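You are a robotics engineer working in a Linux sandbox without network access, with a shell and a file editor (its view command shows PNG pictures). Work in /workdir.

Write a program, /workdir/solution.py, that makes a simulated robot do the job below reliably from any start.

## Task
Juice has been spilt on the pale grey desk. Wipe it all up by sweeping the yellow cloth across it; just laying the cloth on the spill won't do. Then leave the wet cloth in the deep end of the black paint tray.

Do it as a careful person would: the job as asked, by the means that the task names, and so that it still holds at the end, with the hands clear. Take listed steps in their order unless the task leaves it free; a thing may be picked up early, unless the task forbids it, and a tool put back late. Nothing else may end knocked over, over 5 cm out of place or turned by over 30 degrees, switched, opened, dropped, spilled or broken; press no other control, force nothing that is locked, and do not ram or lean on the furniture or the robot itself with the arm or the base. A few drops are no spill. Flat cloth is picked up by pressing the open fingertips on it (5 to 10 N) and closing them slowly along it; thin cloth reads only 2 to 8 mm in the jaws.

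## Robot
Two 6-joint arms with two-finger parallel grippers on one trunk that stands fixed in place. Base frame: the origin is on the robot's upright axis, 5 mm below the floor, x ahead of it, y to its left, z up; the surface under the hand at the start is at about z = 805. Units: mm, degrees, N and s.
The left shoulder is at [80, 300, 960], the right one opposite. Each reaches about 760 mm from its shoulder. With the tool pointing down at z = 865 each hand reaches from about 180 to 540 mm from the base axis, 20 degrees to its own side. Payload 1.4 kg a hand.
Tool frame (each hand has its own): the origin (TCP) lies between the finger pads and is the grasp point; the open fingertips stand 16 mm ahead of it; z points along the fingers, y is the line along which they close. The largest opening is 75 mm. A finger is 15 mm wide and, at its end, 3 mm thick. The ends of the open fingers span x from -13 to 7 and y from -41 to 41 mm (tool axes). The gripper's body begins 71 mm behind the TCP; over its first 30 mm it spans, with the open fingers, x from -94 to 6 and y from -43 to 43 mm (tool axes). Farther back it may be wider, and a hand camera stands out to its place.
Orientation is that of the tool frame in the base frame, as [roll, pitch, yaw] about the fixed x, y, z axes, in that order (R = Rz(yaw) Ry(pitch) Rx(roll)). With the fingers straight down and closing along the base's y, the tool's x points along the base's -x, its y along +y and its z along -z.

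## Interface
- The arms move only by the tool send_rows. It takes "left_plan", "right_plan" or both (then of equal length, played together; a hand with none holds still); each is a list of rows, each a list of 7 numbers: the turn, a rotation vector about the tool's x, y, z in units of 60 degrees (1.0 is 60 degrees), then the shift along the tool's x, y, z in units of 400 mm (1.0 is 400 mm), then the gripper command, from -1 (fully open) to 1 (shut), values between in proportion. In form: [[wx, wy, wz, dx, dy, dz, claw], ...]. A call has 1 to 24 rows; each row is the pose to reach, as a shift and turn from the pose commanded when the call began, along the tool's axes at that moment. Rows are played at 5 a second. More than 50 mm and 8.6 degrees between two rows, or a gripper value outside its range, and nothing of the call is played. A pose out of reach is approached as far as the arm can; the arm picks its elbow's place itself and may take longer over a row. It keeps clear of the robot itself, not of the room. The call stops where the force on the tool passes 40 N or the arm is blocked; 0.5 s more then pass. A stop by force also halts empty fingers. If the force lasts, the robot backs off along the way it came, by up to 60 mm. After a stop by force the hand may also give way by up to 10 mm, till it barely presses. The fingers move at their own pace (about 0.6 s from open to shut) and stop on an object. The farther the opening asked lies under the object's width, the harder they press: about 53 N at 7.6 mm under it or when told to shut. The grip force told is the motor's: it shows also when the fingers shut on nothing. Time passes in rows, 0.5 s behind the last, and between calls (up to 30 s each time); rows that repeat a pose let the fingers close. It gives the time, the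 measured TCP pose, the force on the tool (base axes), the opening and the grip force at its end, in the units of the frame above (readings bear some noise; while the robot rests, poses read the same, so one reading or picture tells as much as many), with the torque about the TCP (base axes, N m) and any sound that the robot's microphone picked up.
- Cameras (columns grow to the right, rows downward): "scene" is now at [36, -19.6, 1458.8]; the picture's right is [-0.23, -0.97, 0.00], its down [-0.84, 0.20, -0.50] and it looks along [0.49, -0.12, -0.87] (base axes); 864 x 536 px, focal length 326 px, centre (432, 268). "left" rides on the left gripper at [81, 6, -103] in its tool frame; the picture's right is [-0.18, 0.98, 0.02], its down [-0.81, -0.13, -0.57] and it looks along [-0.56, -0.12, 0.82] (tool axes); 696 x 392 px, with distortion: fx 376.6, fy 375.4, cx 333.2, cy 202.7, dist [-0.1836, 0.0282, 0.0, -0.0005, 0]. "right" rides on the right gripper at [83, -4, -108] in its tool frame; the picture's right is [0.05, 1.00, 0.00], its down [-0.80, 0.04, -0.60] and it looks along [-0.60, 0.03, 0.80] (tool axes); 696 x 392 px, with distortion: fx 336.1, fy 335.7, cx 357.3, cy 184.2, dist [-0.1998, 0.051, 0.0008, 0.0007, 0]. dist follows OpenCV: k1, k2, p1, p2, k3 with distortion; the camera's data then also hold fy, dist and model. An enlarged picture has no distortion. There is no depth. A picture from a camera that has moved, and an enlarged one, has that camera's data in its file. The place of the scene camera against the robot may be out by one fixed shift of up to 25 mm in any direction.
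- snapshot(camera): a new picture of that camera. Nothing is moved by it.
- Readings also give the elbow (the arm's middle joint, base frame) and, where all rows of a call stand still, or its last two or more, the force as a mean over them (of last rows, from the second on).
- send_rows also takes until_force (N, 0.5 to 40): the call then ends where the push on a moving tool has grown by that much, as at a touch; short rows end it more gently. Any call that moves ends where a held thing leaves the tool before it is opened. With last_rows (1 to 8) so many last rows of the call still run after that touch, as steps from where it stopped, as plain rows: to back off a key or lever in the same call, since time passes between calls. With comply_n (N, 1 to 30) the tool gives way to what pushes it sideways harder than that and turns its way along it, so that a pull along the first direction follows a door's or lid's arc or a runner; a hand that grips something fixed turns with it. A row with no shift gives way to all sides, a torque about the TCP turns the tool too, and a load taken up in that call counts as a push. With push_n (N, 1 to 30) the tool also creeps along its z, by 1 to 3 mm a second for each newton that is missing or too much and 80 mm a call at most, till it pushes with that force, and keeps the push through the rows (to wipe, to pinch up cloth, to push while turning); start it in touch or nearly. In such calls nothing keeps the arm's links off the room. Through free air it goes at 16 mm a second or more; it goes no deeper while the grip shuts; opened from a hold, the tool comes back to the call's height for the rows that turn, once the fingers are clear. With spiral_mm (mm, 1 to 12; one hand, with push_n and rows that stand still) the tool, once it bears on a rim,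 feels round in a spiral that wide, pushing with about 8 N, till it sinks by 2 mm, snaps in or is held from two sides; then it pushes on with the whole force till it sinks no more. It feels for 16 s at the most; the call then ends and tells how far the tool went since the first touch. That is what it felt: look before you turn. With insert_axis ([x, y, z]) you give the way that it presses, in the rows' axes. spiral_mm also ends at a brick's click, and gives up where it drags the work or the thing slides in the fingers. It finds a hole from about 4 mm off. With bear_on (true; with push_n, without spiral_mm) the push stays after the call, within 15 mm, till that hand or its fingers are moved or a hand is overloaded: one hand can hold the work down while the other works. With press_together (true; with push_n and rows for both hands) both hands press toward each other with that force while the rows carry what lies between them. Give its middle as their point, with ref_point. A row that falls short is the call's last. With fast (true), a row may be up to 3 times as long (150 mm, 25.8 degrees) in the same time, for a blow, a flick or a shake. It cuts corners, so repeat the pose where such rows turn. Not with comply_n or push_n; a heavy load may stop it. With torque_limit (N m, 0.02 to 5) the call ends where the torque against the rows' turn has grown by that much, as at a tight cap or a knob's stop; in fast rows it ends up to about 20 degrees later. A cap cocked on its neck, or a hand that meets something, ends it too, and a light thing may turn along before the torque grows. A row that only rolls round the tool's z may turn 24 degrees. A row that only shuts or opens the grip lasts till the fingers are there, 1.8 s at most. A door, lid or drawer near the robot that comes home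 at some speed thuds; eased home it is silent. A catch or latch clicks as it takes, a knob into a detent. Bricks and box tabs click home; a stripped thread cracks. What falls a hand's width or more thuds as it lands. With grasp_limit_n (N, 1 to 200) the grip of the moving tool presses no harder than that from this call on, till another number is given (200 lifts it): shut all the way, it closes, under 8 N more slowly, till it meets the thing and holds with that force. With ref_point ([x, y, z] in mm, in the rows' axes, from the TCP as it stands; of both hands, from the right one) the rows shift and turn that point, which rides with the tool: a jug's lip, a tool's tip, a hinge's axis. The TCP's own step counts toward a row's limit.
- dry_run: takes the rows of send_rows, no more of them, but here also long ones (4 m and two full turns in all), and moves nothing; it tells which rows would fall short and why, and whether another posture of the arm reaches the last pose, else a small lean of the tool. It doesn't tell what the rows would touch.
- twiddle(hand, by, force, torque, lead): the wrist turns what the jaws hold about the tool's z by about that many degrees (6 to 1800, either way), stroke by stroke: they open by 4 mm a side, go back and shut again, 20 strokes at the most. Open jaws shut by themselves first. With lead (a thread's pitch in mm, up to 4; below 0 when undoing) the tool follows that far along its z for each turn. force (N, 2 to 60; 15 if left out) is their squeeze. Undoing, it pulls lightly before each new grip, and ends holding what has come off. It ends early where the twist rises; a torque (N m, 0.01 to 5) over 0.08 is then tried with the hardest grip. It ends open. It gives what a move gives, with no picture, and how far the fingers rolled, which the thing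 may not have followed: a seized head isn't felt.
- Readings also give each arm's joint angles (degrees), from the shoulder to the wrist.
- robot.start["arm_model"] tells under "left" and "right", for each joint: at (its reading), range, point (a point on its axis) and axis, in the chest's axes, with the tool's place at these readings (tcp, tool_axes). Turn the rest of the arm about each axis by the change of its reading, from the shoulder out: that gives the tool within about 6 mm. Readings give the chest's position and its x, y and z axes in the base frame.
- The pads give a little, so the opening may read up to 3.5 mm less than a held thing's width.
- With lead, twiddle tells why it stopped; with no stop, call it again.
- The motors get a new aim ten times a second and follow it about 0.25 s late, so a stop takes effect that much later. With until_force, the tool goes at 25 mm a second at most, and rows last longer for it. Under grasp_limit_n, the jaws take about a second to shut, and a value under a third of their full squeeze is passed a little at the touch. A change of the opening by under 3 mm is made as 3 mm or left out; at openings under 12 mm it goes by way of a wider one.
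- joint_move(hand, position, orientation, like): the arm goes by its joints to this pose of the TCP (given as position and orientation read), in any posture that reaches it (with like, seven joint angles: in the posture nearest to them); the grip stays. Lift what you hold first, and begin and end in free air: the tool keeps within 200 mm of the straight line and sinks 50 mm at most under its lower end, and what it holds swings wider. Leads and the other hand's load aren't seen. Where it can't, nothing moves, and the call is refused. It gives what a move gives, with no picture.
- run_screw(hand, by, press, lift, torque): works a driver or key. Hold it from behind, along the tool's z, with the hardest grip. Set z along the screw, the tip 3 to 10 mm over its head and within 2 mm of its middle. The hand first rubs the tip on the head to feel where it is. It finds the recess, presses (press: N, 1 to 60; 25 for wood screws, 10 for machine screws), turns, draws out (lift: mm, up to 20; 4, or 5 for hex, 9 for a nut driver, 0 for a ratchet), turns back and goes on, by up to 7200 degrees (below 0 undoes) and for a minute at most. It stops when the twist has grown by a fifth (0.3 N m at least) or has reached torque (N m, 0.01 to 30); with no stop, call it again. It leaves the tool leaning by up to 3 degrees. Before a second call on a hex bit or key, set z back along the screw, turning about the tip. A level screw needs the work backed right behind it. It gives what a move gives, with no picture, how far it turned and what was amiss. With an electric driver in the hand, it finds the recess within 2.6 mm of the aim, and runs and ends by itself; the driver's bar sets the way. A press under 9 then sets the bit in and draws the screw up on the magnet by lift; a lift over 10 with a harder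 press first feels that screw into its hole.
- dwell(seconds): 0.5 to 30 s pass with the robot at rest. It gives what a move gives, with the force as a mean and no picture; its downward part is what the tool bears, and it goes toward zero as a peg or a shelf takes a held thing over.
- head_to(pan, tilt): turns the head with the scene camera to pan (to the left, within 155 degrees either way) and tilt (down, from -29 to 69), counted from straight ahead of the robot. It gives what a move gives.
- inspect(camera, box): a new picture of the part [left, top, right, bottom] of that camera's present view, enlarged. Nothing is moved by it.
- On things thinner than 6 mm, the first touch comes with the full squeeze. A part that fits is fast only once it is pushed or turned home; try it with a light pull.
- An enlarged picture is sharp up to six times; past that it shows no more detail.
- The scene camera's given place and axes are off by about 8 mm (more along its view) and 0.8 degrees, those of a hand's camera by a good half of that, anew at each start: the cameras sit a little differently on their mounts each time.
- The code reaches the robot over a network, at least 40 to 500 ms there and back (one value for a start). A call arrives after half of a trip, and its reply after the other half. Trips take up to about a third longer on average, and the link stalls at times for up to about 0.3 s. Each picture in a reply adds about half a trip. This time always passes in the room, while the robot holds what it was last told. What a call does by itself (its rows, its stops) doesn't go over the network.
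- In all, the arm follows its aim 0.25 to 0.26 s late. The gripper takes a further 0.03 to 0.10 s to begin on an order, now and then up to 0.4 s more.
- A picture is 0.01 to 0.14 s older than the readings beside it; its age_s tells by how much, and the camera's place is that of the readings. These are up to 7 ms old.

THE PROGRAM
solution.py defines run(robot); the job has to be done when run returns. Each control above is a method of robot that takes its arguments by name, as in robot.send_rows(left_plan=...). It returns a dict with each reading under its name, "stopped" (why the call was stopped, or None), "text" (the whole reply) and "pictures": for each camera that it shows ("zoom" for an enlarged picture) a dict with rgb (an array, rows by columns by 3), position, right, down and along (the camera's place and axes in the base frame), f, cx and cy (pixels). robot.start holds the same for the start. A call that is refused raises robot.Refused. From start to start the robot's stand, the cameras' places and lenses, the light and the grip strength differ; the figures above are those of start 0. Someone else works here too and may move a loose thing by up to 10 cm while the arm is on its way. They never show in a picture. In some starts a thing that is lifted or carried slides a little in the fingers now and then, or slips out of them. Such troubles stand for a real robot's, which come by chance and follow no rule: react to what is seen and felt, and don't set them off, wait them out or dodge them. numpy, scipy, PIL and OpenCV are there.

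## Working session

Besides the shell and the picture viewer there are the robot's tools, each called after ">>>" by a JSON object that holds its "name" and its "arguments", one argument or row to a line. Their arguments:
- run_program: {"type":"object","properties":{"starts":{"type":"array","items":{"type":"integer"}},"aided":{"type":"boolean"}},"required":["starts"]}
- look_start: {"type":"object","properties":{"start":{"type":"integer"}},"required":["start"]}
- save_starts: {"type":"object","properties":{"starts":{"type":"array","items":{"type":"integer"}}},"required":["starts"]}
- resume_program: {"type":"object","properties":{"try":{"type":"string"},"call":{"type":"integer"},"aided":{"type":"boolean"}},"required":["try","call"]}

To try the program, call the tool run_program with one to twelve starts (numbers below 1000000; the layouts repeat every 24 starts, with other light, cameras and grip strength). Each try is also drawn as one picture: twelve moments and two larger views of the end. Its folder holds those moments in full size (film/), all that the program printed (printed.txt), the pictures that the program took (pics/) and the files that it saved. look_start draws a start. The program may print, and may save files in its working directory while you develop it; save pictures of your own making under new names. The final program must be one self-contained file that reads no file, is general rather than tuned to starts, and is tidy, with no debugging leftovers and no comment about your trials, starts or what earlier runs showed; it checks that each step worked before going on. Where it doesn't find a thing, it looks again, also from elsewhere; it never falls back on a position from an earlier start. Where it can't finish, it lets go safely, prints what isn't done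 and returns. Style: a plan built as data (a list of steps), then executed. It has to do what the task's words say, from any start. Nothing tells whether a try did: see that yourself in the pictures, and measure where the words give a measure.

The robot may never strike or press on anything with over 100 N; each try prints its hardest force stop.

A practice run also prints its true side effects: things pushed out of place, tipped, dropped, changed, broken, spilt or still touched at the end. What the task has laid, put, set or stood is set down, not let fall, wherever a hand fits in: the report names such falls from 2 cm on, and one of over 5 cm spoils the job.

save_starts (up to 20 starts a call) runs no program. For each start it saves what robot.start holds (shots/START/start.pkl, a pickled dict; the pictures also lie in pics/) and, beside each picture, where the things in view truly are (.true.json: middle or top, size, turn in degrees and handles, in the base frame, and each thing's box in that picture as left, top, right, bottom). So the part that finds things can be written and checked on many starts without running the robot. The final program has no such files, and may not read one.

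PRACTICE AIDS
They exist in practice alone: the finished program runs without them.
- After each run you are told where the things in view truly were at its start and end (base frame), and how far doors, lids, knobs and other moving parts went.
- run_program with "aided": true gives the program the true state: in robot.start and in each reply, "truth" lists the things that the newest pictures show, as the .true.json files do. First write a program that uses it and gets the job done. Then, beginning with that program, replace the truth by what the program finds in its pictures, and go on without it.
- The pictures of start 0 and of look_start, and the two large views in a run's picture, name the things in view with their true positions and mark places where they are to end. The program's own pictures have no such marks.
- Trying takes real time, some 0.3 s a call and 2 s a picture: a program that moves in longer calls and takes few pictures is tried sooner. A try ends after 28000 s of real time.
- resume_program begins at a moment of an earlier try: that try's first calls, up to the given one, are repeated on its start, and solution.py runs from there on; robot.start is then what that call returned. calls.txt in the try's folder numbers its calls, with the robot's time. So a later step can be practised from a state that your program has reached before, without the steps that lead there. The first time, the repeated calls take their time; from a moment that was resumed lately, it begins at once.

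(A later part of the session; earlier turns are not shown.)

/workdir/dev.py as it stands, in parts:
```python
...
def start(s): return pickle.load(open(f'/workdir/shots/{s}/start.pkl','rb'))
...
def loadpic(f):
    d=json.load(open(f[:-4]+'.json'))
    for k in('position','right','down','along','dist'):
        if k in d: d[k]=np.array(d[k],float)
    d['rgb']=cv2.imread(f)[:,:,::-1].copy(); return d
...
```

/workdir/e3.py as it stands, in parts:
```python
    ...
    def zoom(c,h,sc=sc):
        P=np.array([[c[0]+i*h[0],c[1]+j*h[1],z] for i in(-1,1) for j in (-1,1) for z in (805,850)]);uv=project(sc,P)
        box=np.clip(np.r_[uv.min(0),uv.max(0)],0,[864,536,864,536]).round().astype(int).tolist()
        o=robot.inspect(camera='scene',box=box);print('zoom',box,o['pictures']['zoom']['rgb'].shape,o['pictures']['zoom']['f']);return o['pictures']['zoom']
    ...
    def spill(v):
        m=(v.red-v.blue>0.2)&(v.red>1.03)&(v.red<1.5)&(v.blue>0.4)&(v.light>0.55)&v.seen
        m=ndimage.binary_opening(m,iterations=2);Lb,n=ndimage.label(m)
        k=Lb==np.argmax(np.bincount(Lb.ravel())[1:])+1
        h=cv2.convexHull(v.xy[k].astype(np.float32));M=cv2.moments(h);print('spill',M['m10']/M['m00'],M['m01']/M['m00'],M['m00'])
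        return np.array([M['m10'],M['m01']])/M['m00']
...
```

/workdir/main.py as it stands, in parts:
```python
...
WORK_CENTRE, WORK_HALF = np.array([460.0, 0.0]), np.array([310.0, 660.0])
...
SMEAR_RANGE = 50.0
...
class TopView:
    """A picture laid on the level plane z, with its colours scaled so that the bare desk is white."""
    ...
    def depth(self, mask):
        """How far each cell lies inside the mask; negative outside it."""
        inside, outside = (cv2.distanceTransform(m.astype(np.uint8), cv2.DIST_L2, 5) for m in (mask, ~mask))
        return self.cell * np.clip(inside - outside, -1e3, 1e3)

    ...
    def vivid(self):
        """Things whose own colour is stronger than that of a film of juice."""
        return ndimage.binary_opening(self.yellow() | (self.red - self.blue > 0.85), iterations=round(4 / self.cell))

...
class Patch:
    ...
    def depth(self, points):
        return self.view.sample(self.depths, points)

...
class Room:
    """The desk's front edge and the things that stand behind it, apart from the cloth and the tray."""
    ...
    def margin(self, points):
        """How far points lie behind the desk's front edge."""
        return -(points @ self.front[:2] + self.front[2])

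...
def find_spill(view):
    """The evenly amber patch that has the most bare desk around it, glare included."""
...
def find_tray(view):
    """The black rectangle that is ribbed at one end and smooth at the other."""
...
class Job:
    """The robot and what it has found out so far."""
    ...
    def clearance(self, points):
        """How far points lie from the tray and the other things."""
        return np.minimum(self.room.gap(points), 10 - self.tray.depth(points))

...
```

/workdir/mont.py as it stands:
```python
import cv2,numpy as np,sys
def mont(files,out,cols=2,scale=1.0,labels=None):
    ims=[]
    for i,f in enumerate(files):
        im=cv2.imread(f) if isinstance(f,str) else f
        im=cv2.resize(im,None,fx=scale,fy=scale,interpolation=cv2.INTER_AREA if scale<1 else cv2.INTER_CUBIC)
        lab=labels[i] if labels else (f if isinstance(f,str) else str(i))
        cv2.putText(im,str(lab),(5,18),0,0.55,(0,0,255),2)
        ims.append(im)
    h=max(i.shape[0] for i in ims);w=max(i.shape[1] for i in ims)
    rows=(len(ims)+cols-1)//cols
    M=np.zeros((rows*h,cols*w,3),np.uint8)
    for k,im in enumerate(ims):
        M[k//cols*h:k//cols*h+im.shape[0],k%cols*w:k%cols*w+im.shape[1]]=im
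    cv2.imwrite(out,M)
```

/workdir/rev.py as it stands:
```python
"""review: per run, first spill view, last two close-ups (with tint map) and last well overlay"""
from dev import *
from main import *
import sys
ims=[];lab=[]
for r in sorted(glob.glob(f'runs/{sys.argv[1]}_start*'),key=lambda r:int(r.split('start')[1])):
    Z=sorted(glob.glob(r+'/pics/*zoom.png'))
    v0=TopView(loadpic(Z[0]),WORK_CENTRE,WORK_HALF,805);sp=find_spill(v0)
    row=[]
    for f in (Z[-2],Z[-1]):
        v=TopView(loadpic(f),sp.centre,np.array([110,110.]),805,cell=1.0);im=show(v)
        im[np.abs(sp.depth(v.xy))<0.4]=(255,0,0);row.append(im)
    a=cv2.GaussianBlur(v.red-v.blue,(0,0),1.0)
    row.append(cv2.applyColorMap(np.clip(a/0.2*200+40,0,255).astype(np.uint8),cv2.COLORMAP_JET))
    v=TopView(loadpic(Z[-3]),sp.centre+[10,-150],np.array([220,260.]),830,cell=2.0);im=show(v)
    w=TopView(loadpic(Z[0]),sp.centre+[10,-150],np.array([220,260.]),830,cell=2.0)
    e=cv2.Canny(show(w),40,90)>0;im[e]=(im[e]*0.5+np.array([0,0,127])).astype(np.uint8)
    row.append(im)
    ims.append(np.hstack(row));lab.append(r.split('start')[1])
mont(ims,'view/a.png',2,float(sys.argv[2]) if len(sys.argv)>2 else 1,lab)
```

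>>> {"name": "run_program", "arguments": {
  "starts": [1008,1009,1010,1011,1013,1014,1015,1016,1017,1018,1019,1021]
}}

```text
start 1008: the program ran to its end; ended at 168 s after 85 calls; force stops 0; side effects: none; picture: runs/015_start1008/film.png
truly, at the start (base frame, mm): yellow cleaning cloth middle [368.0, 292.0, 819.0], its own corners [[443.0, 232.0, 809.0], [422.0, 304.0, 809.0], [273.0, 350.0, 806.0], [396.0, 337.0, 829.0]], 42% lying open; paint tray middle [482.0, -188.0, 837.0], turned -84.0 degrees; drinking glass middle [539.0, 361.0, 850.0], turned 70.0 degrees; crumpled sandwich wrapper middle [636.0, 139.0, 827.0]; green flask middle [700.0, 283.0, 918.0], turned 80.0 degrees; lime middle [689.0, 420.0, 825.0], turned 98.0 degrees; filler jar middle [591.0, 562.0, 899.0], turned 126.0 degrees; flask stopper middle [700.0, 283.0, 1036.0], turned 80.0 degrees; filler jar lid middle [591.0, 562.0, 982.0], turned 126.0 degrees; crumpled snack packet middle [633.0, 10.0, 833.0]; green lunch bag middle [755.0, -136.0, 895.0]; black tool pouch middle [78.0, -532.0, 819.0]; tape measure middle [790.0, 405.0, 823.0], turned 68.0 degrees
truly, at the end (base frame, mm): yellow cleaning cloth middle [484.0, -80.0, 831.0], its own corners [[594.0, -48.0, 812.0], [489.0, -73.0, 820.0], [371.0, -129.0, 821.0], [467.0, -44.0, 831.0]], 37% lying open; paint tray middle [485.0, -195.0, 837.0], turned -84.0 degrees; black tool pouch middle [78.0, -532.0, 819.0]; filler jar lid middle [591.0, 562.0, 982.0], turned 126.0 degrees; drinking glass middle [539.0, 361.0, 850.0], turned 70.0 degrees; filler jar middle [591.0, 562.0, 899.0], turned 126.0 degrees; glove box middle [243.0, -829.0, 760.0], turned 169.0 degrees
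Done: no juice is seen on the desk, and the cloth lies in the tray's deep end.

start 1009: the program ran to its end; ended at 168 s after 87 calls; force stops 0; side effects: none; picture: runs/015_start1009/film.png
truly, at the start (base frame, mm): yellow cleaning cloth middle [514.0, 284.0, 808.0], its own corners [[530.0, 321.0, 797.0], [559.0, 380.0, 800.0], [408.0, 306.0, 803.0], [536.0, 318.0, 827.0]], 42% lying open; paint tray middle [498.0, -215.0, 826.0], turned -92.0 degrees; drinking glass middle [632.0, 306.0, 840.0], turned 103.0 degrees; crumpled sandwich wrapper middle [692.0, 90.0, 817.0]; filler jar middle [701.0, 514.0, 889.0], turned 118.0 degrees; crumpled snack packet middle [673.0, -38.0, 823.0]; filler jar lid middle [701.0, 514.0, 972.0], turned 118.0 degrees; green lunch bag middle [775.0, -198.0, 886.0]; lime middle [781.0, 361.0, 815.0], turned 91.0 degrees; black tool pouch middle [53.0, -504.0, 809.0]; green flask middle [807.0, 190.0, 908.0], turned 144.0 degrees; flask stopper middle [807.0, 190.0, 1026.0], turned 144.0 degrees
truly, at the end (base frame, mm): yellow cleaning cloth middle [518.0, -120.0, 819.0], its own corners [[500.0, -111.0, 801.0], [566.0, -67.0, 801.0], [442.0, -64.0, 803.0], [532.0, -102.0, 846.0]], 28% lying open; paint tray middle [498.0, -215.0, 826.0], turned -92.0 degrees; black tool pouch middle [53.0, -504.0, 809.0]; glove box middle [173.0, -786.0, 750.0], turned 87.0 degrees; drinking glass middle [632.0, 306.0, 840.0], turned 103.0 degrees; filler jar middle [701.0, 514.0, 889.0], turned 118.0 degrees
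Done: no juice is seen on the desk, and the cloth lies in the tray's deep end.

start 1010: the program ran to its end; ended at 133 s after 83 calls; force stops 0; side effects: none; picture: runs/015_start1010/film.png
truly, at the start (base frame, mm): yellow cleaning cloth middle [349.0, 209.0, 811.0], its own corners [[381.0, 187.0, 802.0], [403.0, 304.0, 804.0], [246.0, 269.0, 809.0], [392.0, 231.0, 820.0]], 47% lying open; paint tray middle [387.0, -321.0, 831.0], turned -90.0 degrees; drinking glass middle [546.0, 274.0, 845.0], turned 82.0 degrees; filler jar middle [566.0, 415.0, 894.0], turned 120.0 degrees; filler jar lid middle [566.0, 415.0, 977.0], turned 120.0 degrees; crumpled snack packet middle [555.0, -137.0, 828.0]; lime middle [650.0, 265.0, 820.0], turned 92.0 degrees; green lunch bag middle [662.0, -295.0, 890.0]; green flask middle [660.0, 151.0, 913.0], turned 104.0 degrees; masking tape roll middle [618.0, 533.0, 823.0], turned 90.0 degrees; flask stopper middle [660.0, 151.0, 1031.0], turned 104.0 degrees; crumpled sandwich wrapper middle [570.0, -9.0, 822.0]; tape measure middle [755.0, 255.0, 835.0], turned 87.0 degrees; plastic cup middle [659.0, -29.0, 846.0], turned 53.0 degrees; green carrier bag middle [780.0, 457.0, 850.0]; sports bottle cap middle [766.0, 456.0, 973.0], turned 90.0 degrees
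truly, at the end (base frame, mm): yellow cleaning cloth middle [401.0, -221.0, 819.0], its own corners [[418.0, -176.0, 806.0], [345.0, -194.0, 806.0], [290.0, -259.0, 813.0], [406.0, -190.0, 836.0]], 35% lying open; paint tray middle [387.0, -321.0, 831.0], turned -90.0 degrees; filler jar middle [566.0, 415.0, 894.0], turned 120.0 degrees; drinking glass middle [546.0, 274.0, 845.0], turned 82.0 degrees; masking tape roll middle [618.0, 533.0, 823.0], turned 90.0 degrees; black tool pouch middle [-50.0, -623.0, 814.0]
Done: no juice is seen on the desk, and the cloth lies in the tray's deep end.

start 1011: the program ran to its end; ended at 165 s after 86 calls; force stops 0; side effects: none; picture: runs/015_start1011/film.png
truly, at the start (base frame, mm): yellow cleaning cloth middle [407.0, 306.0, 814.0], its own corners [[465.0, 254.0, 798.0], [399.0, 305.0, 798.0], [293.0, 350.0, 807.0], [436.0, 362.0, 816.0]], 39% lying open; paint tray middle [470.0, -200.0, 830.0], turned -84.0 degrees; drinking glass middle [515.0, 341.0, 840.0], turned 139.0 degrees; crumpled sandwich wrapper middle [621.0, 129.0, 818.0]; filler jar middle [573.0, 551.0, 889.0], turned 126.0 degrees; lime middle [673.0, 410.0, 815.0], turned 98.0 degrees; green flask middle [741.0, 224.0, 908.0], turned 68.0 degrees; plastic cup middle [715.0, 99.0, 841.0], turned 124.0 degrees; flask stopper middle [741.0, 224.0, 1026.0], turned 68.0 degrees; crumpled snack packet middle [620.0, 0.0, 824.0]; green lunch bag middle [742.0, -146.0, 886.0]; black tool pouch middle [69.0, -546.0, 810.0]; masking tape roll middle [612.0, 673.0, 818.0], turned 96.0 degrees; tape measure middle [820.0, 399.0, 830.0], turned 86.0 degrees
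truly, at the end (base frame, mm): 
Done: no juice is seen on the desk, and the cloth lies in the tray's deep end.

start 1013: the program ran to its end; ended at 183 s after 83 calls; force stops 0; side effects: none; picture: runs/015_start1013/film.png
truly, at the start (base frame, mm): yellow cleaning cloth middle [408.0, 296.0, 809.0], its own corners [[502.0, 205.0, 803.0], [488.0, 363.0, 802.0], [300.0, 352.0, 811.0], [425.0, 334.0, 813.0]], 61% lying open; paint tray middle [470.0, -211.0, 831.0], turned -84.0 degrees; drinking glass middle [565.0, 348.0, 845.0], turned 74.0 degrees; filler jar middle [574.0, 539.0, 894.0], turned 126.0 degrees; crumpled sandwich wrapper middle [622.0, 117.0, 822.0]; green flask middle [696.0, 312.0, 913.0], turned 91.0 degrees; lime middle [673.0, 398.0, 820.0], turned 98.0 degrees; flask stopper middle [696.0, 312.0, 1031.0], turned 91.0 degrees; crumpled snack packet middle [620.0, -12.0, 828.0]; green lunch bag middle [742.0, -157.0, 890.0]; plastic cup middle [757.0, 117.0, 846.0], turned 56.0 degrees; black tool pouch middle [68.0, -557.0, 814.0]; masking tape roll middle [614.0, 661.0, 823.0], turned 96.0 degrees; tape measure middle [810.0, 406.0, 818.0], turned 91.0 degrees
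truly, at the end (base frame, mm): yellow cleaning cloth middle [449.0, -105.0, 821.0], its own corners [[469.0, -60.0, 806.0], [451.0, -59.0, 814.0], [369.0, -72.0, 810.0], [446.0, -91.0, 846.0]], 30% lying open; paint tray middle [470.0, -211.0, 831.0], turned -84.0 degrees; black tool pouch middle [68.0, -557.0, 814.0]; filler jar middle [574.0, 539.0, 894.0], turned 126.0 degrees; drinking glass middle [565.0, 348.0, 845.0], turned 74.0 degrees; glove box middle [200.0, -817.0, 755.0], turned 97.0 degrees; masking tape roll middle [614.0, 661.0, 823.0], turned 96.0 degrees; lime middle [673.0, 398.0, 820.0], turned 98.0 degrees
Done: no juice is seen on the desk, and the cloth lies in the tray's deep end.

start 1014: the program ran to its end; ended at 135 s after 81 calls; force stops 0; side effects: none; picture: runs/015_start1014/film.png
truly, at the start (base frame, mm): yellow cleaning cloth middle [353.0, 255.0, 825.0], its own corners [[370.0, 292.0, 811.0], [308.0, 351.0, 811.0], [308.0, 293.0, 850.0], [454.0, 204.0, 817.0]], 38% lying open; paint tray middle [353.0, -322.0, 839.0], turned -96.0 degrees; drinking glass middle [545.0, 216.0, 853.0], turned 99.0 degrees; crumpled snack packet middle [541.0, -160.0, 837.0]; filler jar middle [607.0, 389.0, 902.0], turned 114.0 degrees; green lunch bag middle [631.0, -327.0, 899.0]; filler jar lid middle [607.0, 389.0, 986.0], turned 114.0 degrees; lime middle [676.0, 231.0, 828.0], turned 87.0 degrees; crumpled sandwich wrapper middle [568.0, -34.0, 831.0]; plastic cup middle [671.0, -130.0, 854.0], turned 130.0 degrees; masking tape roll middle [670.0, 501.0, 831.0], turned 84.0 degrees; green flask middle [653.0, 74.0, 921.0], turned 31.0 degrees; flask stopper middle [653.0, 74.0, 1039.0], turned 31.0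 degrees; crumpled tissue middle [779.0, -258.0, 824.0]; tape measure middle [773.0, 191.0, 826.0], turned -130.0 degrees; green carrier bag middle [824.0, 409.0, 859.0]
truly, at the end (base frame, mm): yellow cleaning cloth middle [376.0, -234.0, 831.0], its own corners [[389.0, -225.0, 837.0], [327.0, -205.0, 817.0], [329.0, -267.0, 815.0], [382.0, -238.0, 814.0]], 23% lying open; paint tray middle [353.0, -322.0, 839.0], turned -96.0 degrees; filler jar middle [607.0, 389.0, 902.0], turned 114.0 degrees; drinking glass middle [545.0, 216.0, 853.0], turned 99.0 degrees; green lunch bag middle [631.0, -327.0, 899.0]; masking tape roll middle [670.0, 501.0, 831.0], turned 84.0 degrees
Done: no juice is seen on the desk, and the cloth lies in the tray's deep end.

start 1015: the program ran to its end; ended at 159 s after 88 calls; force stops 0; side effects: none; picture: runs/015_start1015/film.png
truly, at the start (base frame, mm): yellow cleaning cloth middle [533.0, 252.0, 817.0], its own corners [[504.0, 173.0, 801.0], [558.0, 188.0, 807.0], [482.0, 264.0, 801.0], [595.0, 294.0, 804.0]], 35% lying open; paint tray middle [486.0, -226.0, 829.0], turned -92.0 degrees; drinking glass middle [684.0, 264.0, 843.0], turned 124.0 degrees; filler jar middle [698.0, 501.0, 892.0], turned 118.0 degrees; crumpled snack packet middle [663.0, -50.0, 827.0]; crumpled sandwich wrapper middle [684.0, 77.0, 821.0]; filler jar lid middle [698.0, 501.0, 976.0], turned 118.0 degrees; green lunch bag middle [763.0, -212.0, 889.0]; lime middle [776.0, 347.0, 818.0], turned 90.0 degrees; green flask middle [796.0, 184.0, 911.0], turned 116.0 degrees; black tool pouch middle [38.0, -510.0, 812.0]; flask stopper middle [796.0, 184.0, 1029.0], turned 116.0 degrees
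truly, at the end (base frame, mm): yellow cleaning cloth middle [478.0, -117.0, 819.0], its own corners [[466.0, -182.0, 805.0], [560.0, -106.0, 807.0], [501.0, -128.0, 806.0], [519.0, -67.0, 836.0]], 29% lying open; paint tray middle [486.0, -226.0, 829.0], turned -92.0 degrees; black tool pouch middle [38.0, -510.0, 812.0]; filler jar middle [698.0, 501.0, 892.0], turned 118.0 degrees
Done: no juice is seen on the desk, and the cloth lies in the tray's deep end.

start 1016: the program ran to its end; ended at 182 s after 86 calls; force stops 0; side effects: none; picture: runs/015_start1016/film.png
truly, at the start (base frame, mm): yellow cleaning cloth middle [453.0, 304.0, 817.0], its own corners [[454.0, 241.0, 800.0], [515.0, 271.0, 800.0], [421.0, 335.0, 800.0], [541.0, 318.0, 800.0]], 36% lying open; paint tray middle [486.0, -203.0, 829.0], turned -88.0 degrees; drinking glass middle [614.0, 288.0, 842.0], turned 113.0 degrees; crumpled sandwich wrapper middle [660.0, 113.0, 820.0]; green flask middle [724.0, 232.0, 910.0], turned 66.0 degrees; filler jar middle [642.0, 538.0, 891.0], turned 122.0 degrees; lime middle [731.0, 390.0, 817.0], turned 94.0 degrees; filler jar lid middle [642.0, 538.0, 975.0], turned 122.0 degrees; flask stopper middle [724.0, 232.0, 1028.0], turned 66.0 degrees; crumpled snack packet middle [650.0, -15.0, 826.0]; green lunch bag middle [761.0, -169.0, 888.0]; black tool pouch middle [62.0, -521.0, 812.0]
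truly, at the end (base frame, mm): yellow cleaning cloth middle [475.0, -99.0, 823.0], its own corners [[436.0, -157.0, 821.0], [513.0, -127.0, 804.0], [397.0, -111.0, 811.0], [536.0, -69.0, 804.0]], 29% lying open; paint tray middle [487.0, -208.0, 829.0], turned -88.0 degrees; black tool pouch middle [62.0, -521.0, 812.0]; filler jar lid middle [642.0, 538.0, 975.0], turned 122.0 degrees; filler jar middle [642.0, 538.0, 891.0], turned 122.0 degrees; glove box middle [208.0, -802.0, 752.0], turned 159.0 degrees; drinking glass middle [614.0, 288.0, 842.0], turned 113.0 degrees
Done: no juice is seen on the desk, and the cloth lies in the tray's deep end.

start 1017: the program ran to its end; ended at 142 s after 87 calls; force stops 0; side effects: none; picture: runs/015_start1017/film.png
truly, at the start (base frame, mm): yellow cleaning cloth middle [514.0, 236.0, 822.0], its own corners [[571.0, 142.0, 808.0], [558.0, 329.0, 808.0], [454.0, 223.0, 808.0], [552.0, 288.0, 830.0]], 41% lying open; paint tray middle [459.0, -255.0, 836.0], turned -91.0 degrees; drinking glass middle [656.0, 299.0, 850.0], turned 72.0 degrees; filler jar middle [659.0, 476.0, 899.0], turned 119.0 degrees; filler jar lid middle [659.0, 476.0, 983.0], turned 119.0 degrees; crumpled snack packet middle [632.0, -72.0, 834.0]; lime middle [739.0, 323.0, 825.0], turned 91.0 degrees; green lunch bag middle [735.0, -236.0, 896.0]; crumpled sandwich wrapper middle [651.0, 51.0, 828.0]; green flask middle [754.0, 182.0, 918.0], turned 33.0 degrees; flask stopper middle [754.0, 182.0, 1036.0], turned 33.0 degrees; masking tape roll middle [713.0, 592.0, 828.0], turned 89.0 degrees; plastic cup middle [746.0, -23.0, 851.0], turned 73.0 degrees
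truly, at the end (base frame, mm): yellow cleaning cloth middle [460.0, -155.0, 832.0], its own corners [[539.0, -156.0, 812.0], [428.0, -128.0, 813.0], [442.0, -178.0, 816.0], [454.0, -116.0, 812.0]], 22% lying open; paint tray middle [459.0, -255.0, 836.0], turned -91.0 degrees; black tool pouch middle [16.0, -546.0, 819.0]; filler jar middle [659.0, 476.0, 899.0], turned 119.0 degrees; glove box middle [176.0, -816.0, 760.0], turned 141.0 degrees; drinking glass middle [656.0, 299.0, 850.0], turned 72.0 degrees
Done: no juice is seen on the desk, and the cloth lies in the tray's deep end.

start 1018: the program ran to its end; ended at 154 s after 89 calls; force stops 0; side effects: none; picture: runs/015_start1018/film.png
truly, at the start (base frame, mm): yellow cleaning cloth middle [469.0, 266.0, 827.0], its own corners [[518.0, 206.0, 811.0], [461.0, 266.0, 810.0], [363.0, 327.0, 819.0], [506.0, 317.0, 829.0]], 39% lying open; paint tray middle [456.0, -244.0, 839.0], turned -92.0 degrees; drinking glass middle [595.0, 264.0, 853.0], turned 133.0 degrees; filler jar middle [670.0, 483.0, 902.0], turned 118.0 degrees; crumpled snack packet middle [634.0, -69.0, 836.0]; green lunch bag middle [733.0, -231.0, 899.0]; filler jar lid middle [670.0, 483.0, 985.0], turned 118.0 degrees; lime middle [747.0, 329.0, 828.0], turned 90.0 degrees; crumpled sandwich wrapper middle [654.0, 58.0, 830.0]; green flask middle [758.0, 139.0, 921.0], turned 35.0 degrees; flask stopper middle [758.0, 139.0, 1039.0], turned 35.0 degrees; masking tape roll middle [727.0, 598.0, 831.0], turned 88.0 degrees; plastic cup middle [767.0, -47.0, 854.0], turned 73.0 degrees
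truly, at the end (base frame, mm): yellow cleaning cloth middle [467.0, -132.0, 828.0], its own corners [[574.0, -126.0, 814.0], [438.0, -142.0, 814.0], [386.0, -137.0, 814.0], [453.0, -112.0, 814.0]], 26% lying open; paint tray middle [456.0, -244.0, 839.0], turned -92.0 degrees; black tool pouch middle [7.0, -526.0, 822.0]; filler jar middle [670.0, 483.0, 902.0], turned 118.0 degrees; drinking glass middle [595.0, 264.0, 853.0], turned 133.0 degrees
Done: no juice is seen on the desk, and the cloth lies in the tray's deep end.

start 1019: the program ran to its end; ended at 157 s after 84 calls; force stops 0; side effects: none; picture: runs/015_start1019/film.png
truly, at the start (base frame, mm): yellow cleaning cloth middle [430.0, 345.0, 825.0], its own corners [[501.0, 258.0, 812.0], [446.0, 438.0, 812.0], [352.0, 329.0, 812.0], [457.0, 403.0, 817.0]], 42% lying open; paint tray middle [451.0, -181.0, 840.0], turned -86.0 degrees; drinking glass middle [615.0, 339.0, 855.0], turned 46.0 degrees; crumpled sandwich wrapper middle [614.0, 142.0, 832.0]; filler jar middle [580.0, 565.0, 903.0], turned 124.0 degrees; green flask middle [744.0, 273.0, 922.0], turned 116.0 degrees; crumpled snack packet middle [608.0, 13.0, 838.0]; green lunch bag middle [725.0, -136.0, 900.0]; flask stopper middle [744.0, 273.0, 1040.0], turned 116.0 degrees; tape measure middle [802.0, 407.0, 827.0], turned 95.0 degrees; plastic cup middle [786.0, 96.0, 856.0], turned 79.0 degrees
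truly, at the end (base frame, mm): yellow cleaning cloth middle [440.0, -81.0, 831.0], its own corners [[513.0, -62.0, 816.0], [416.0, -57.0, 816.0], [369.0, -86.0, 819.0], [435.0, -52.0, 825.0]], 26% lying open; paint tray middle [450.0, -175.0, 840.0], turned -86.0 degrees; black tool pouch middle [38.0, -513.0, 824.0]; filler jar middle [580.0, 565.0, 903.0], turned 124.0 degrees; drinking glass middle [615.0, 339.0, 855.0], turned 46.0 degrees; glove box middle [229.0, -843.0, 764.0], turned 162.0 degrees; lime middle [674.0, 421.0, 830.0], turned 96.0 degrees; masking tape roll middle [623.0, 686.0, 832.0], turned 94.0 degrees
Done: no juice is seen on the desk, and the cloth lies in the tray's deep end.

start 1021: the program ran to its end; ended at 129 s after 80 calls; force stops 0; side effects: none; picture: runs/015_start1021/film.png
truly, at the start (base frame, mm): yellow cleaning cloth middle [440.0, 250.0, 822.0], its own corners [[532.0, 195.0, 812.0], [398.0, 284.0, 812.0], [320.0, 221.0, 817.0], [446.0, 319.0, 817.0]], 46% lying open; paint tray middle [421.0, -273.0, 840.0], turned -92.0 degrees; drinking glass middle [585.0, 218.0, 855.0], turned 93.0 degrees; filler jar middle [625.0, 456.0, 904.0], turned 118.0 degrees; crumpled snack packet middle [597.0, -96.0, 838.0]; filler jar lid middle [625.0, 456.0, 987.0], turned 118.0 degrees; green lunch bag middle [698.0, -257.0, 900.0]; lime middle [704.0, 303.0, 830.0], turned 91.0 degrees; crumpled sandwich wrapper middle [615.0, 31.0, 832.0]; green flask middle [740.0, 144.0, 923.0], turned 39.0 degrees; masking tape roll middle [680.0, 572.0, 833.0], turned 88.0 degrees; flask stopper middle [740.0, 144.0, 1041.0], turned 39.0 degrees; tape measure middle [810.0, 278.0, 828.0], turned 110.0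 degrees
truly, at the end (base frame, mm): yellow cleaning cloth middle [426.0, -172.0, 832.0], its own corners [[475.0, -139.0, 816.0], [374.0, -168.0, 838.0], [321.0, -159.0, 820.0], [433.0, -155.0, 816.0]], 27% lying open; paint tray middle [421.0, -273.0, 840.0], turned -92.0 degrees; filler jar middle [625.0, 456.0, 904.0], turned 118.0 degrees; black tool pouch middle [-23.0, -563.0, 824.0]; glove box middle [120.0, -800.0, 765.0], turned 149.0 degrees; drinking glass middle [585.0, 218.0, 855.0], turned 93.0 degrees
Done: no juice is seen on the desk, and the cloth lies in the tray's deep end.
```

```bash
cd /workdir && python rev.py 015 1.0
```

```text
(no output)
```

View /workdir/view/a.png

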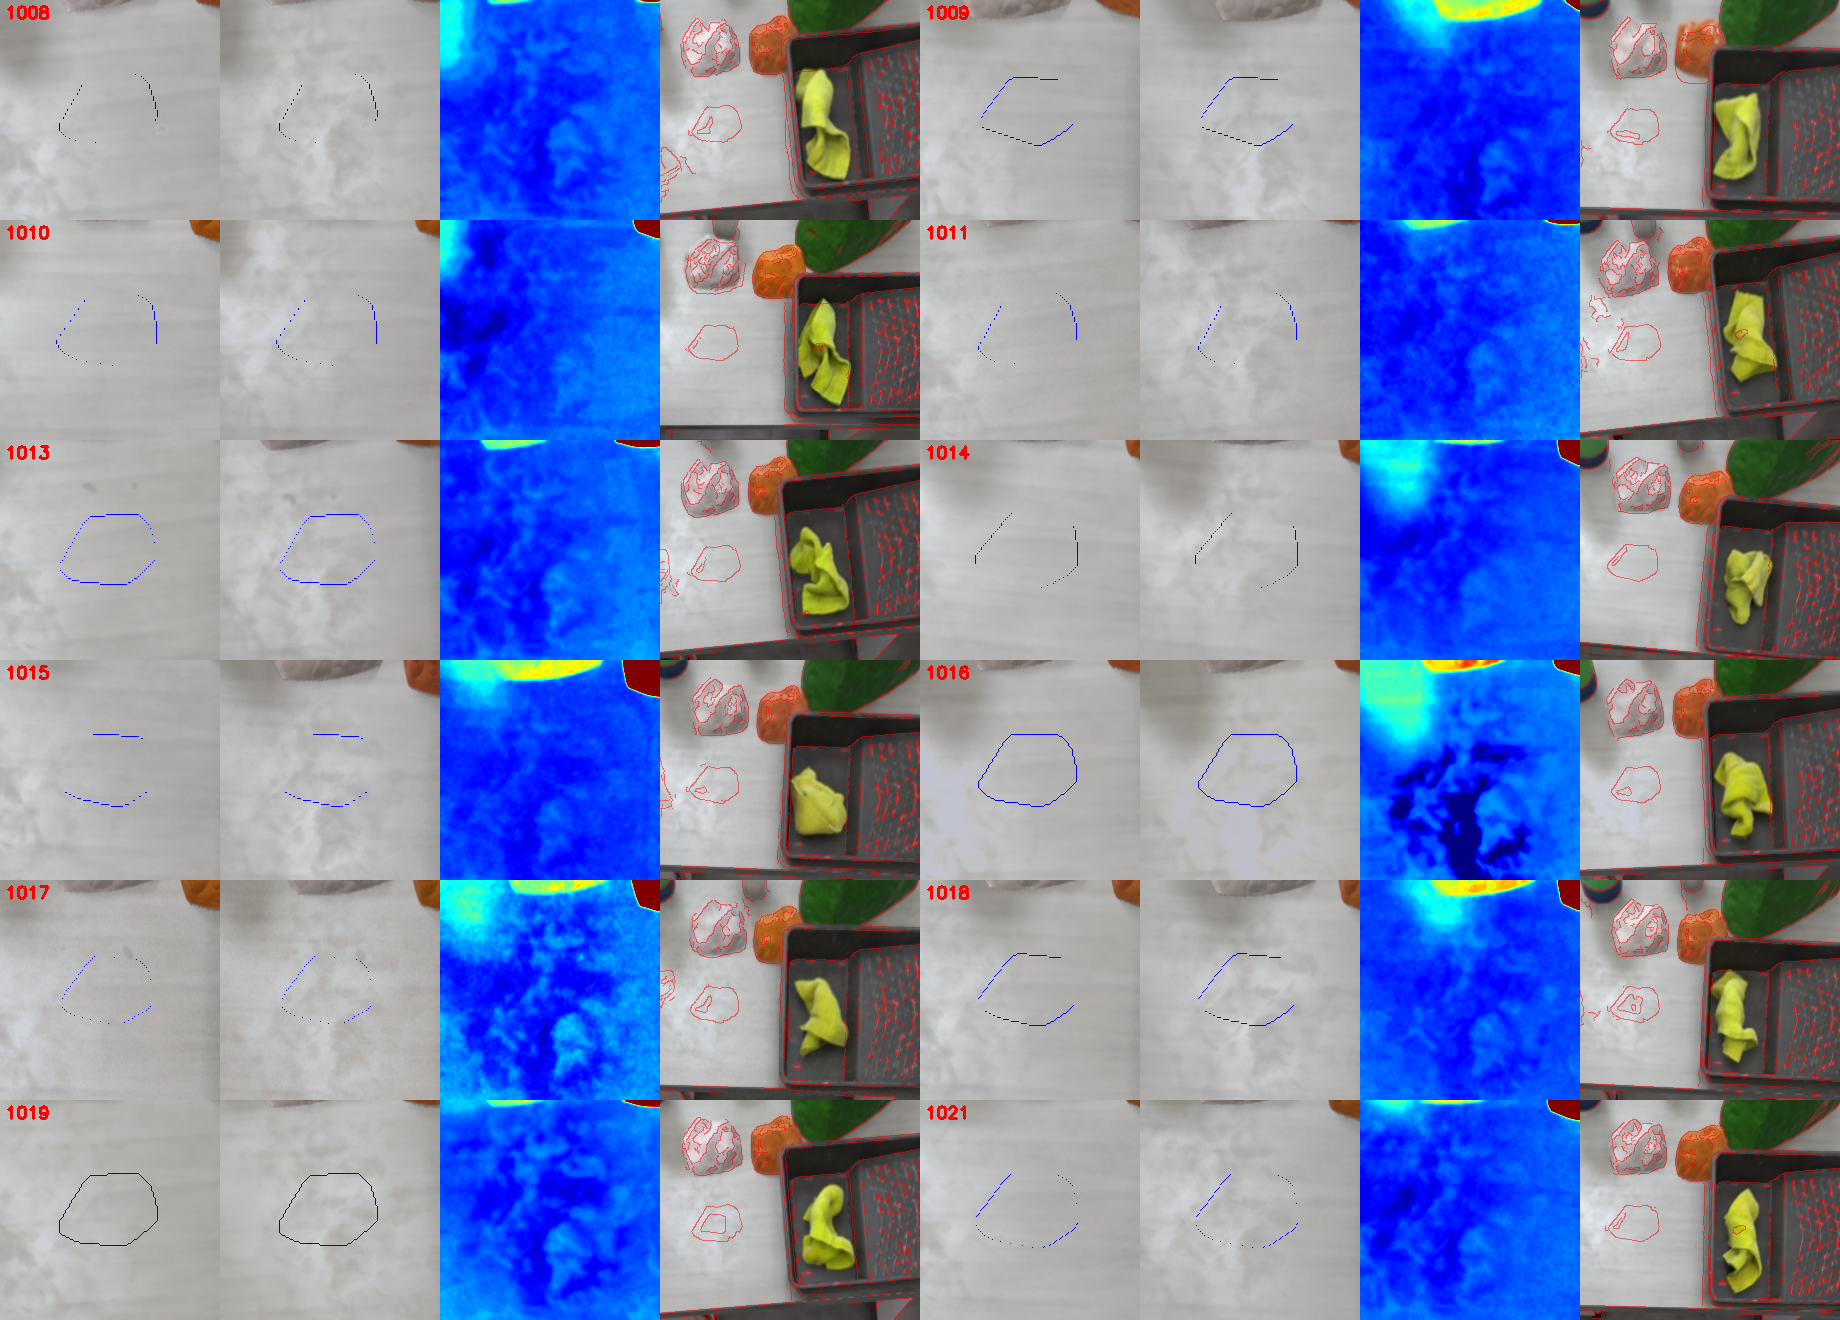

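View /workdir/runs/015_start1011/film.png

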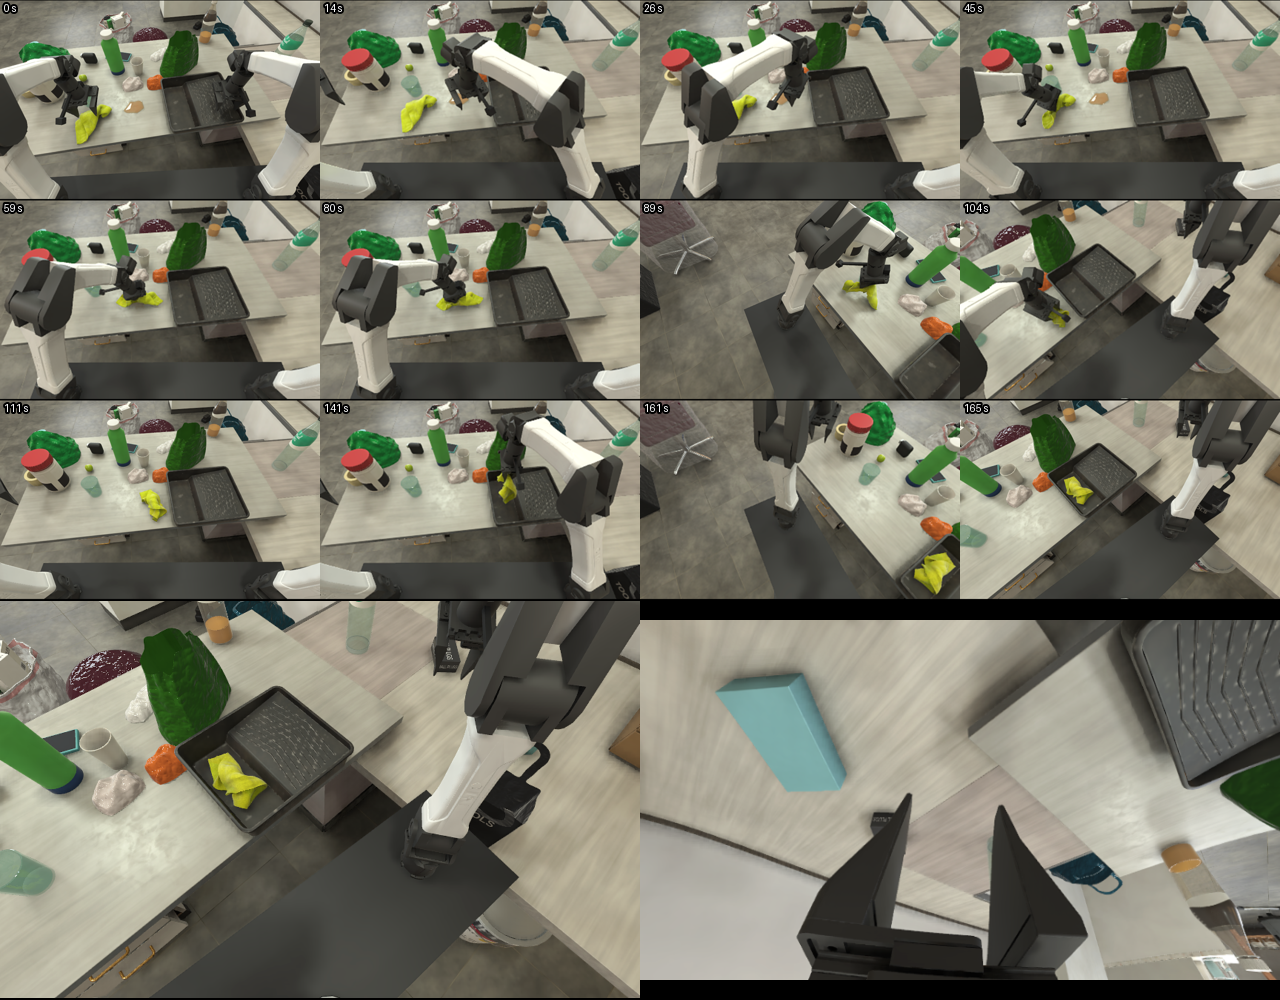

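```bash
cd /workdir && cat > t10.py <<'EOF'
from dev import *
from main import *
import sys
ims=[];lab=[]
for r in sys.argv[1:]:
    Z=sorted(glob.glob(f'runs/{r}/pics/*zoom.png'));p0=loadpic(Z[0])
    sp=find_spill(TopView(p0,WORK_CENTRE,WORK_HALF,805))
    P=[p0]+[p for p in map(loadpic,Z[5:]) if np.abs(p['position']-p0['position']).max()>8][-4:]
    for p in P:
        v=TopView(p,sp.centre,np.array([85,85.]),805,cell=0.5)
        bg=cv2.GaussianBlur(v.rgb,(0,0),40) if p is not p0 else np.median(v.rgb,(0,1))
        ims.append(np.clip(128+(500 if p is not p0 else 200)*(v.rgb/bg-1)[...,::-1],0,255).astype(np.uint8).copy());lab.append(r[9:])
mont(ims,'view/a.png',5,0.9,lab)
EOF
python t10.py 015_start1013 015_start1017 015_start1008
```

```text
(no output)
```

View /workdir/view/a.png

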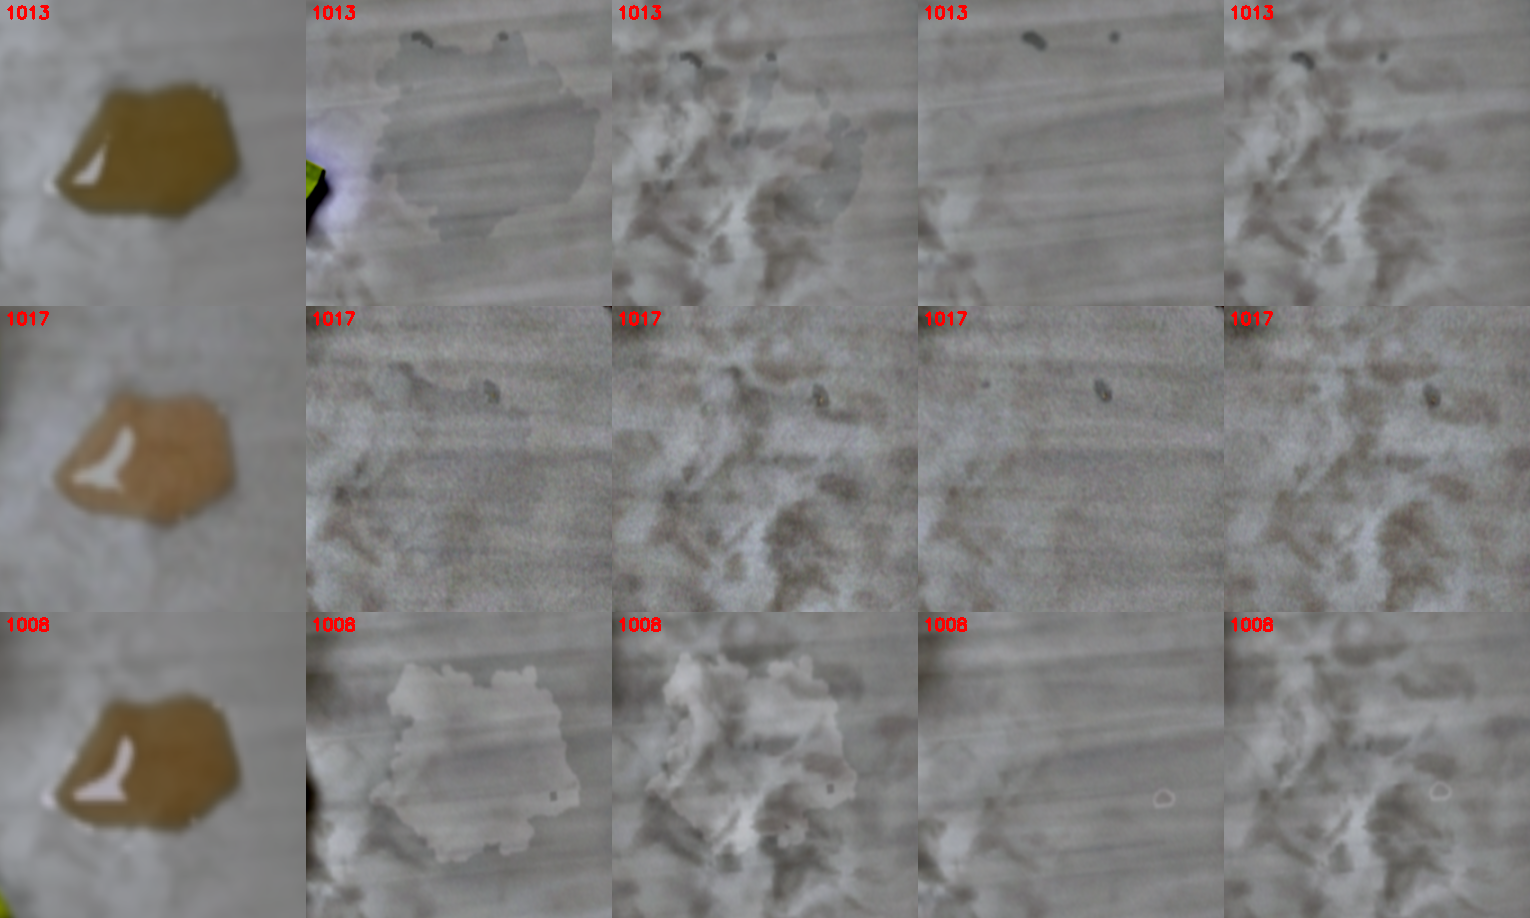

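```bash
cd /workdir && cp main.py main_v2.py && cat > t11.py <<'EOF'
from dev import *
import sys
from main import *
class Rb: pass
ims=[];lab=[]
for r in sum([sorted(glob.glob(f'runs/{a}_start*')) for a in sys.argv[1:]],[]):
    rb=Rb();rb.start=start(0);job=Job(rb)
    Z=sorted(glob.glob(r+'/pics/*zoom.png'))
    job.overview=p0=loadpic(Z[0])
    v=job.view(0);job.spill=find_spill(v)
    job.tray=find_tray(job.view(64));job.room=Room(v,job.spill,job.tray)
    out=[]
    for k,p in enumerate([p for p in map(loadpic,Z[5:]) if np.abs(p['position']-p0['position']).max()>8][:8]):
        view=TopView(p,job.spill.centre,np.array([120.,150]),805,cell=1.0)
        bare = (job.spill.depth(view.xy) > -SMEAR_RANGE) & (job.room.margin(view.xy) > 12)
        bare &= (job.clearance(view.xy) > 16) & (view.depth(view.vivid() | ~view.seen) < -20)
        shade=cv2.GaussianBlur(-np.log(view.rgb[...,1:].mean(-1)),(0,0),1.0)
        spots=ndimage.white_tophat(shade,size=17)
        grain=np.maximum(*(ndimage.grey_opening(spots,size=s) for s in((1,25),(25,1))))
        spots=spots-grain
        busy=cv2.blur(spots,(61,61))
        score=spots-5*busy
        m=ndimage.binary_opening(bare&(score>0.02))
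        out.append((int(m.sum()),round(float(ndimage.grey_opening(score,size=3)[bare].max()),3)))
        if m.sum()>0:
            im=np.clip(128+500*(view.rgb/cv2.GaussianBlur(view.rgb,(0,0),20)-1)[...,::-1],0,255).astype(np.uint8).copy()
            im[np.abs(view.depth(m)+6)<0.6]=(0,0,255);ims.append(im[25:215,55:245].copy());lab.append(r[6:8]+':'+r[14:]+'.%d'%k)
    print(r[5:],' '.join('%d/%.3f'%o for o in out))
mont(ims[:40],'view/a.png',10,0.95,lab)
EOF
python t11.py 011 013 015
```

```text
011_start36 0/0.014 50/0.050 0/0.017 41/0.052
011_start38 0/0.072 13/0.103 19/0.025 29/0.032
011_start39 5/0.017 65/0.057 0/0.017 49/0.034
011_start42 26/0.026 23/0.022 5/0.018 18/0.027
011_start43 93/0.082 0/0.007 20/0.032 0/0.015 24/0.033
011_start44 35/0.027 41/0.025 0/0.016 26/0.030
011_start46 0/0.011 0/0.018 8/0.020 21/0.021
011_start47 42/0.044 15/0.019 22/0.031 16/0.026
011_start49 18/0.020 13/0.027 10/0.020 16/0.021
011_start50 10/0.021 25/0.030 20/0.023 23/0.030
011_start53 25/0.033 22/0.021 34/0.033 38/0.030
011_start61 0/0.003 50/0.040 0/0.004 32/0.035
013_start1 28/0.022 26/0.026 11/0.023 12/0.025
013_start15 0/0.029 69/0.064 103/0.087 5/0.027 33/0.032
013_start18 0/0.014 19/0.021 0/0.016 22/0.025
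013_start2 27/0.034 36/0.031 42/0.055 76/0.053
013_start20 55/0.025 35/0.030 13/0.022 35/0.030
013_start5 339/0.145 5/0.018 19/0.021 0/0.012 35/0.034
015_start1008 165/0.031 46/0.028 27/0.025 32/0.029
015_start1009 0/0.018 5/0.019 0/0.014 16/0.026
015_start1010 0/0.018 16/0.023 0/0.005 21/0.027
015_start1011 0/0.010 0/0.016 27/0.030 26/0.028
015_start1013 84/0.046 72/0.045 174/0.071 95/0.055
015_start1014 0/0.005 27/0.027 5/0.026 25/0.030
015_start1015 20/0.027 13/0.022 0/0.015 36/0.032
015_start1016 9/0.019 45/0.031 0/0.011 22/0.024
015_start1017 26/0.027 88/0.043 72/0.052 75/0.072
015_start1018 30/0.027 22/0.021 14/0.024 39/0.027
015_start1019 29/0.026 10/0.019 31/0.025 8/0.020
015_start1021 0/0.015 30/0.034 0/0.014 42/0.036
```

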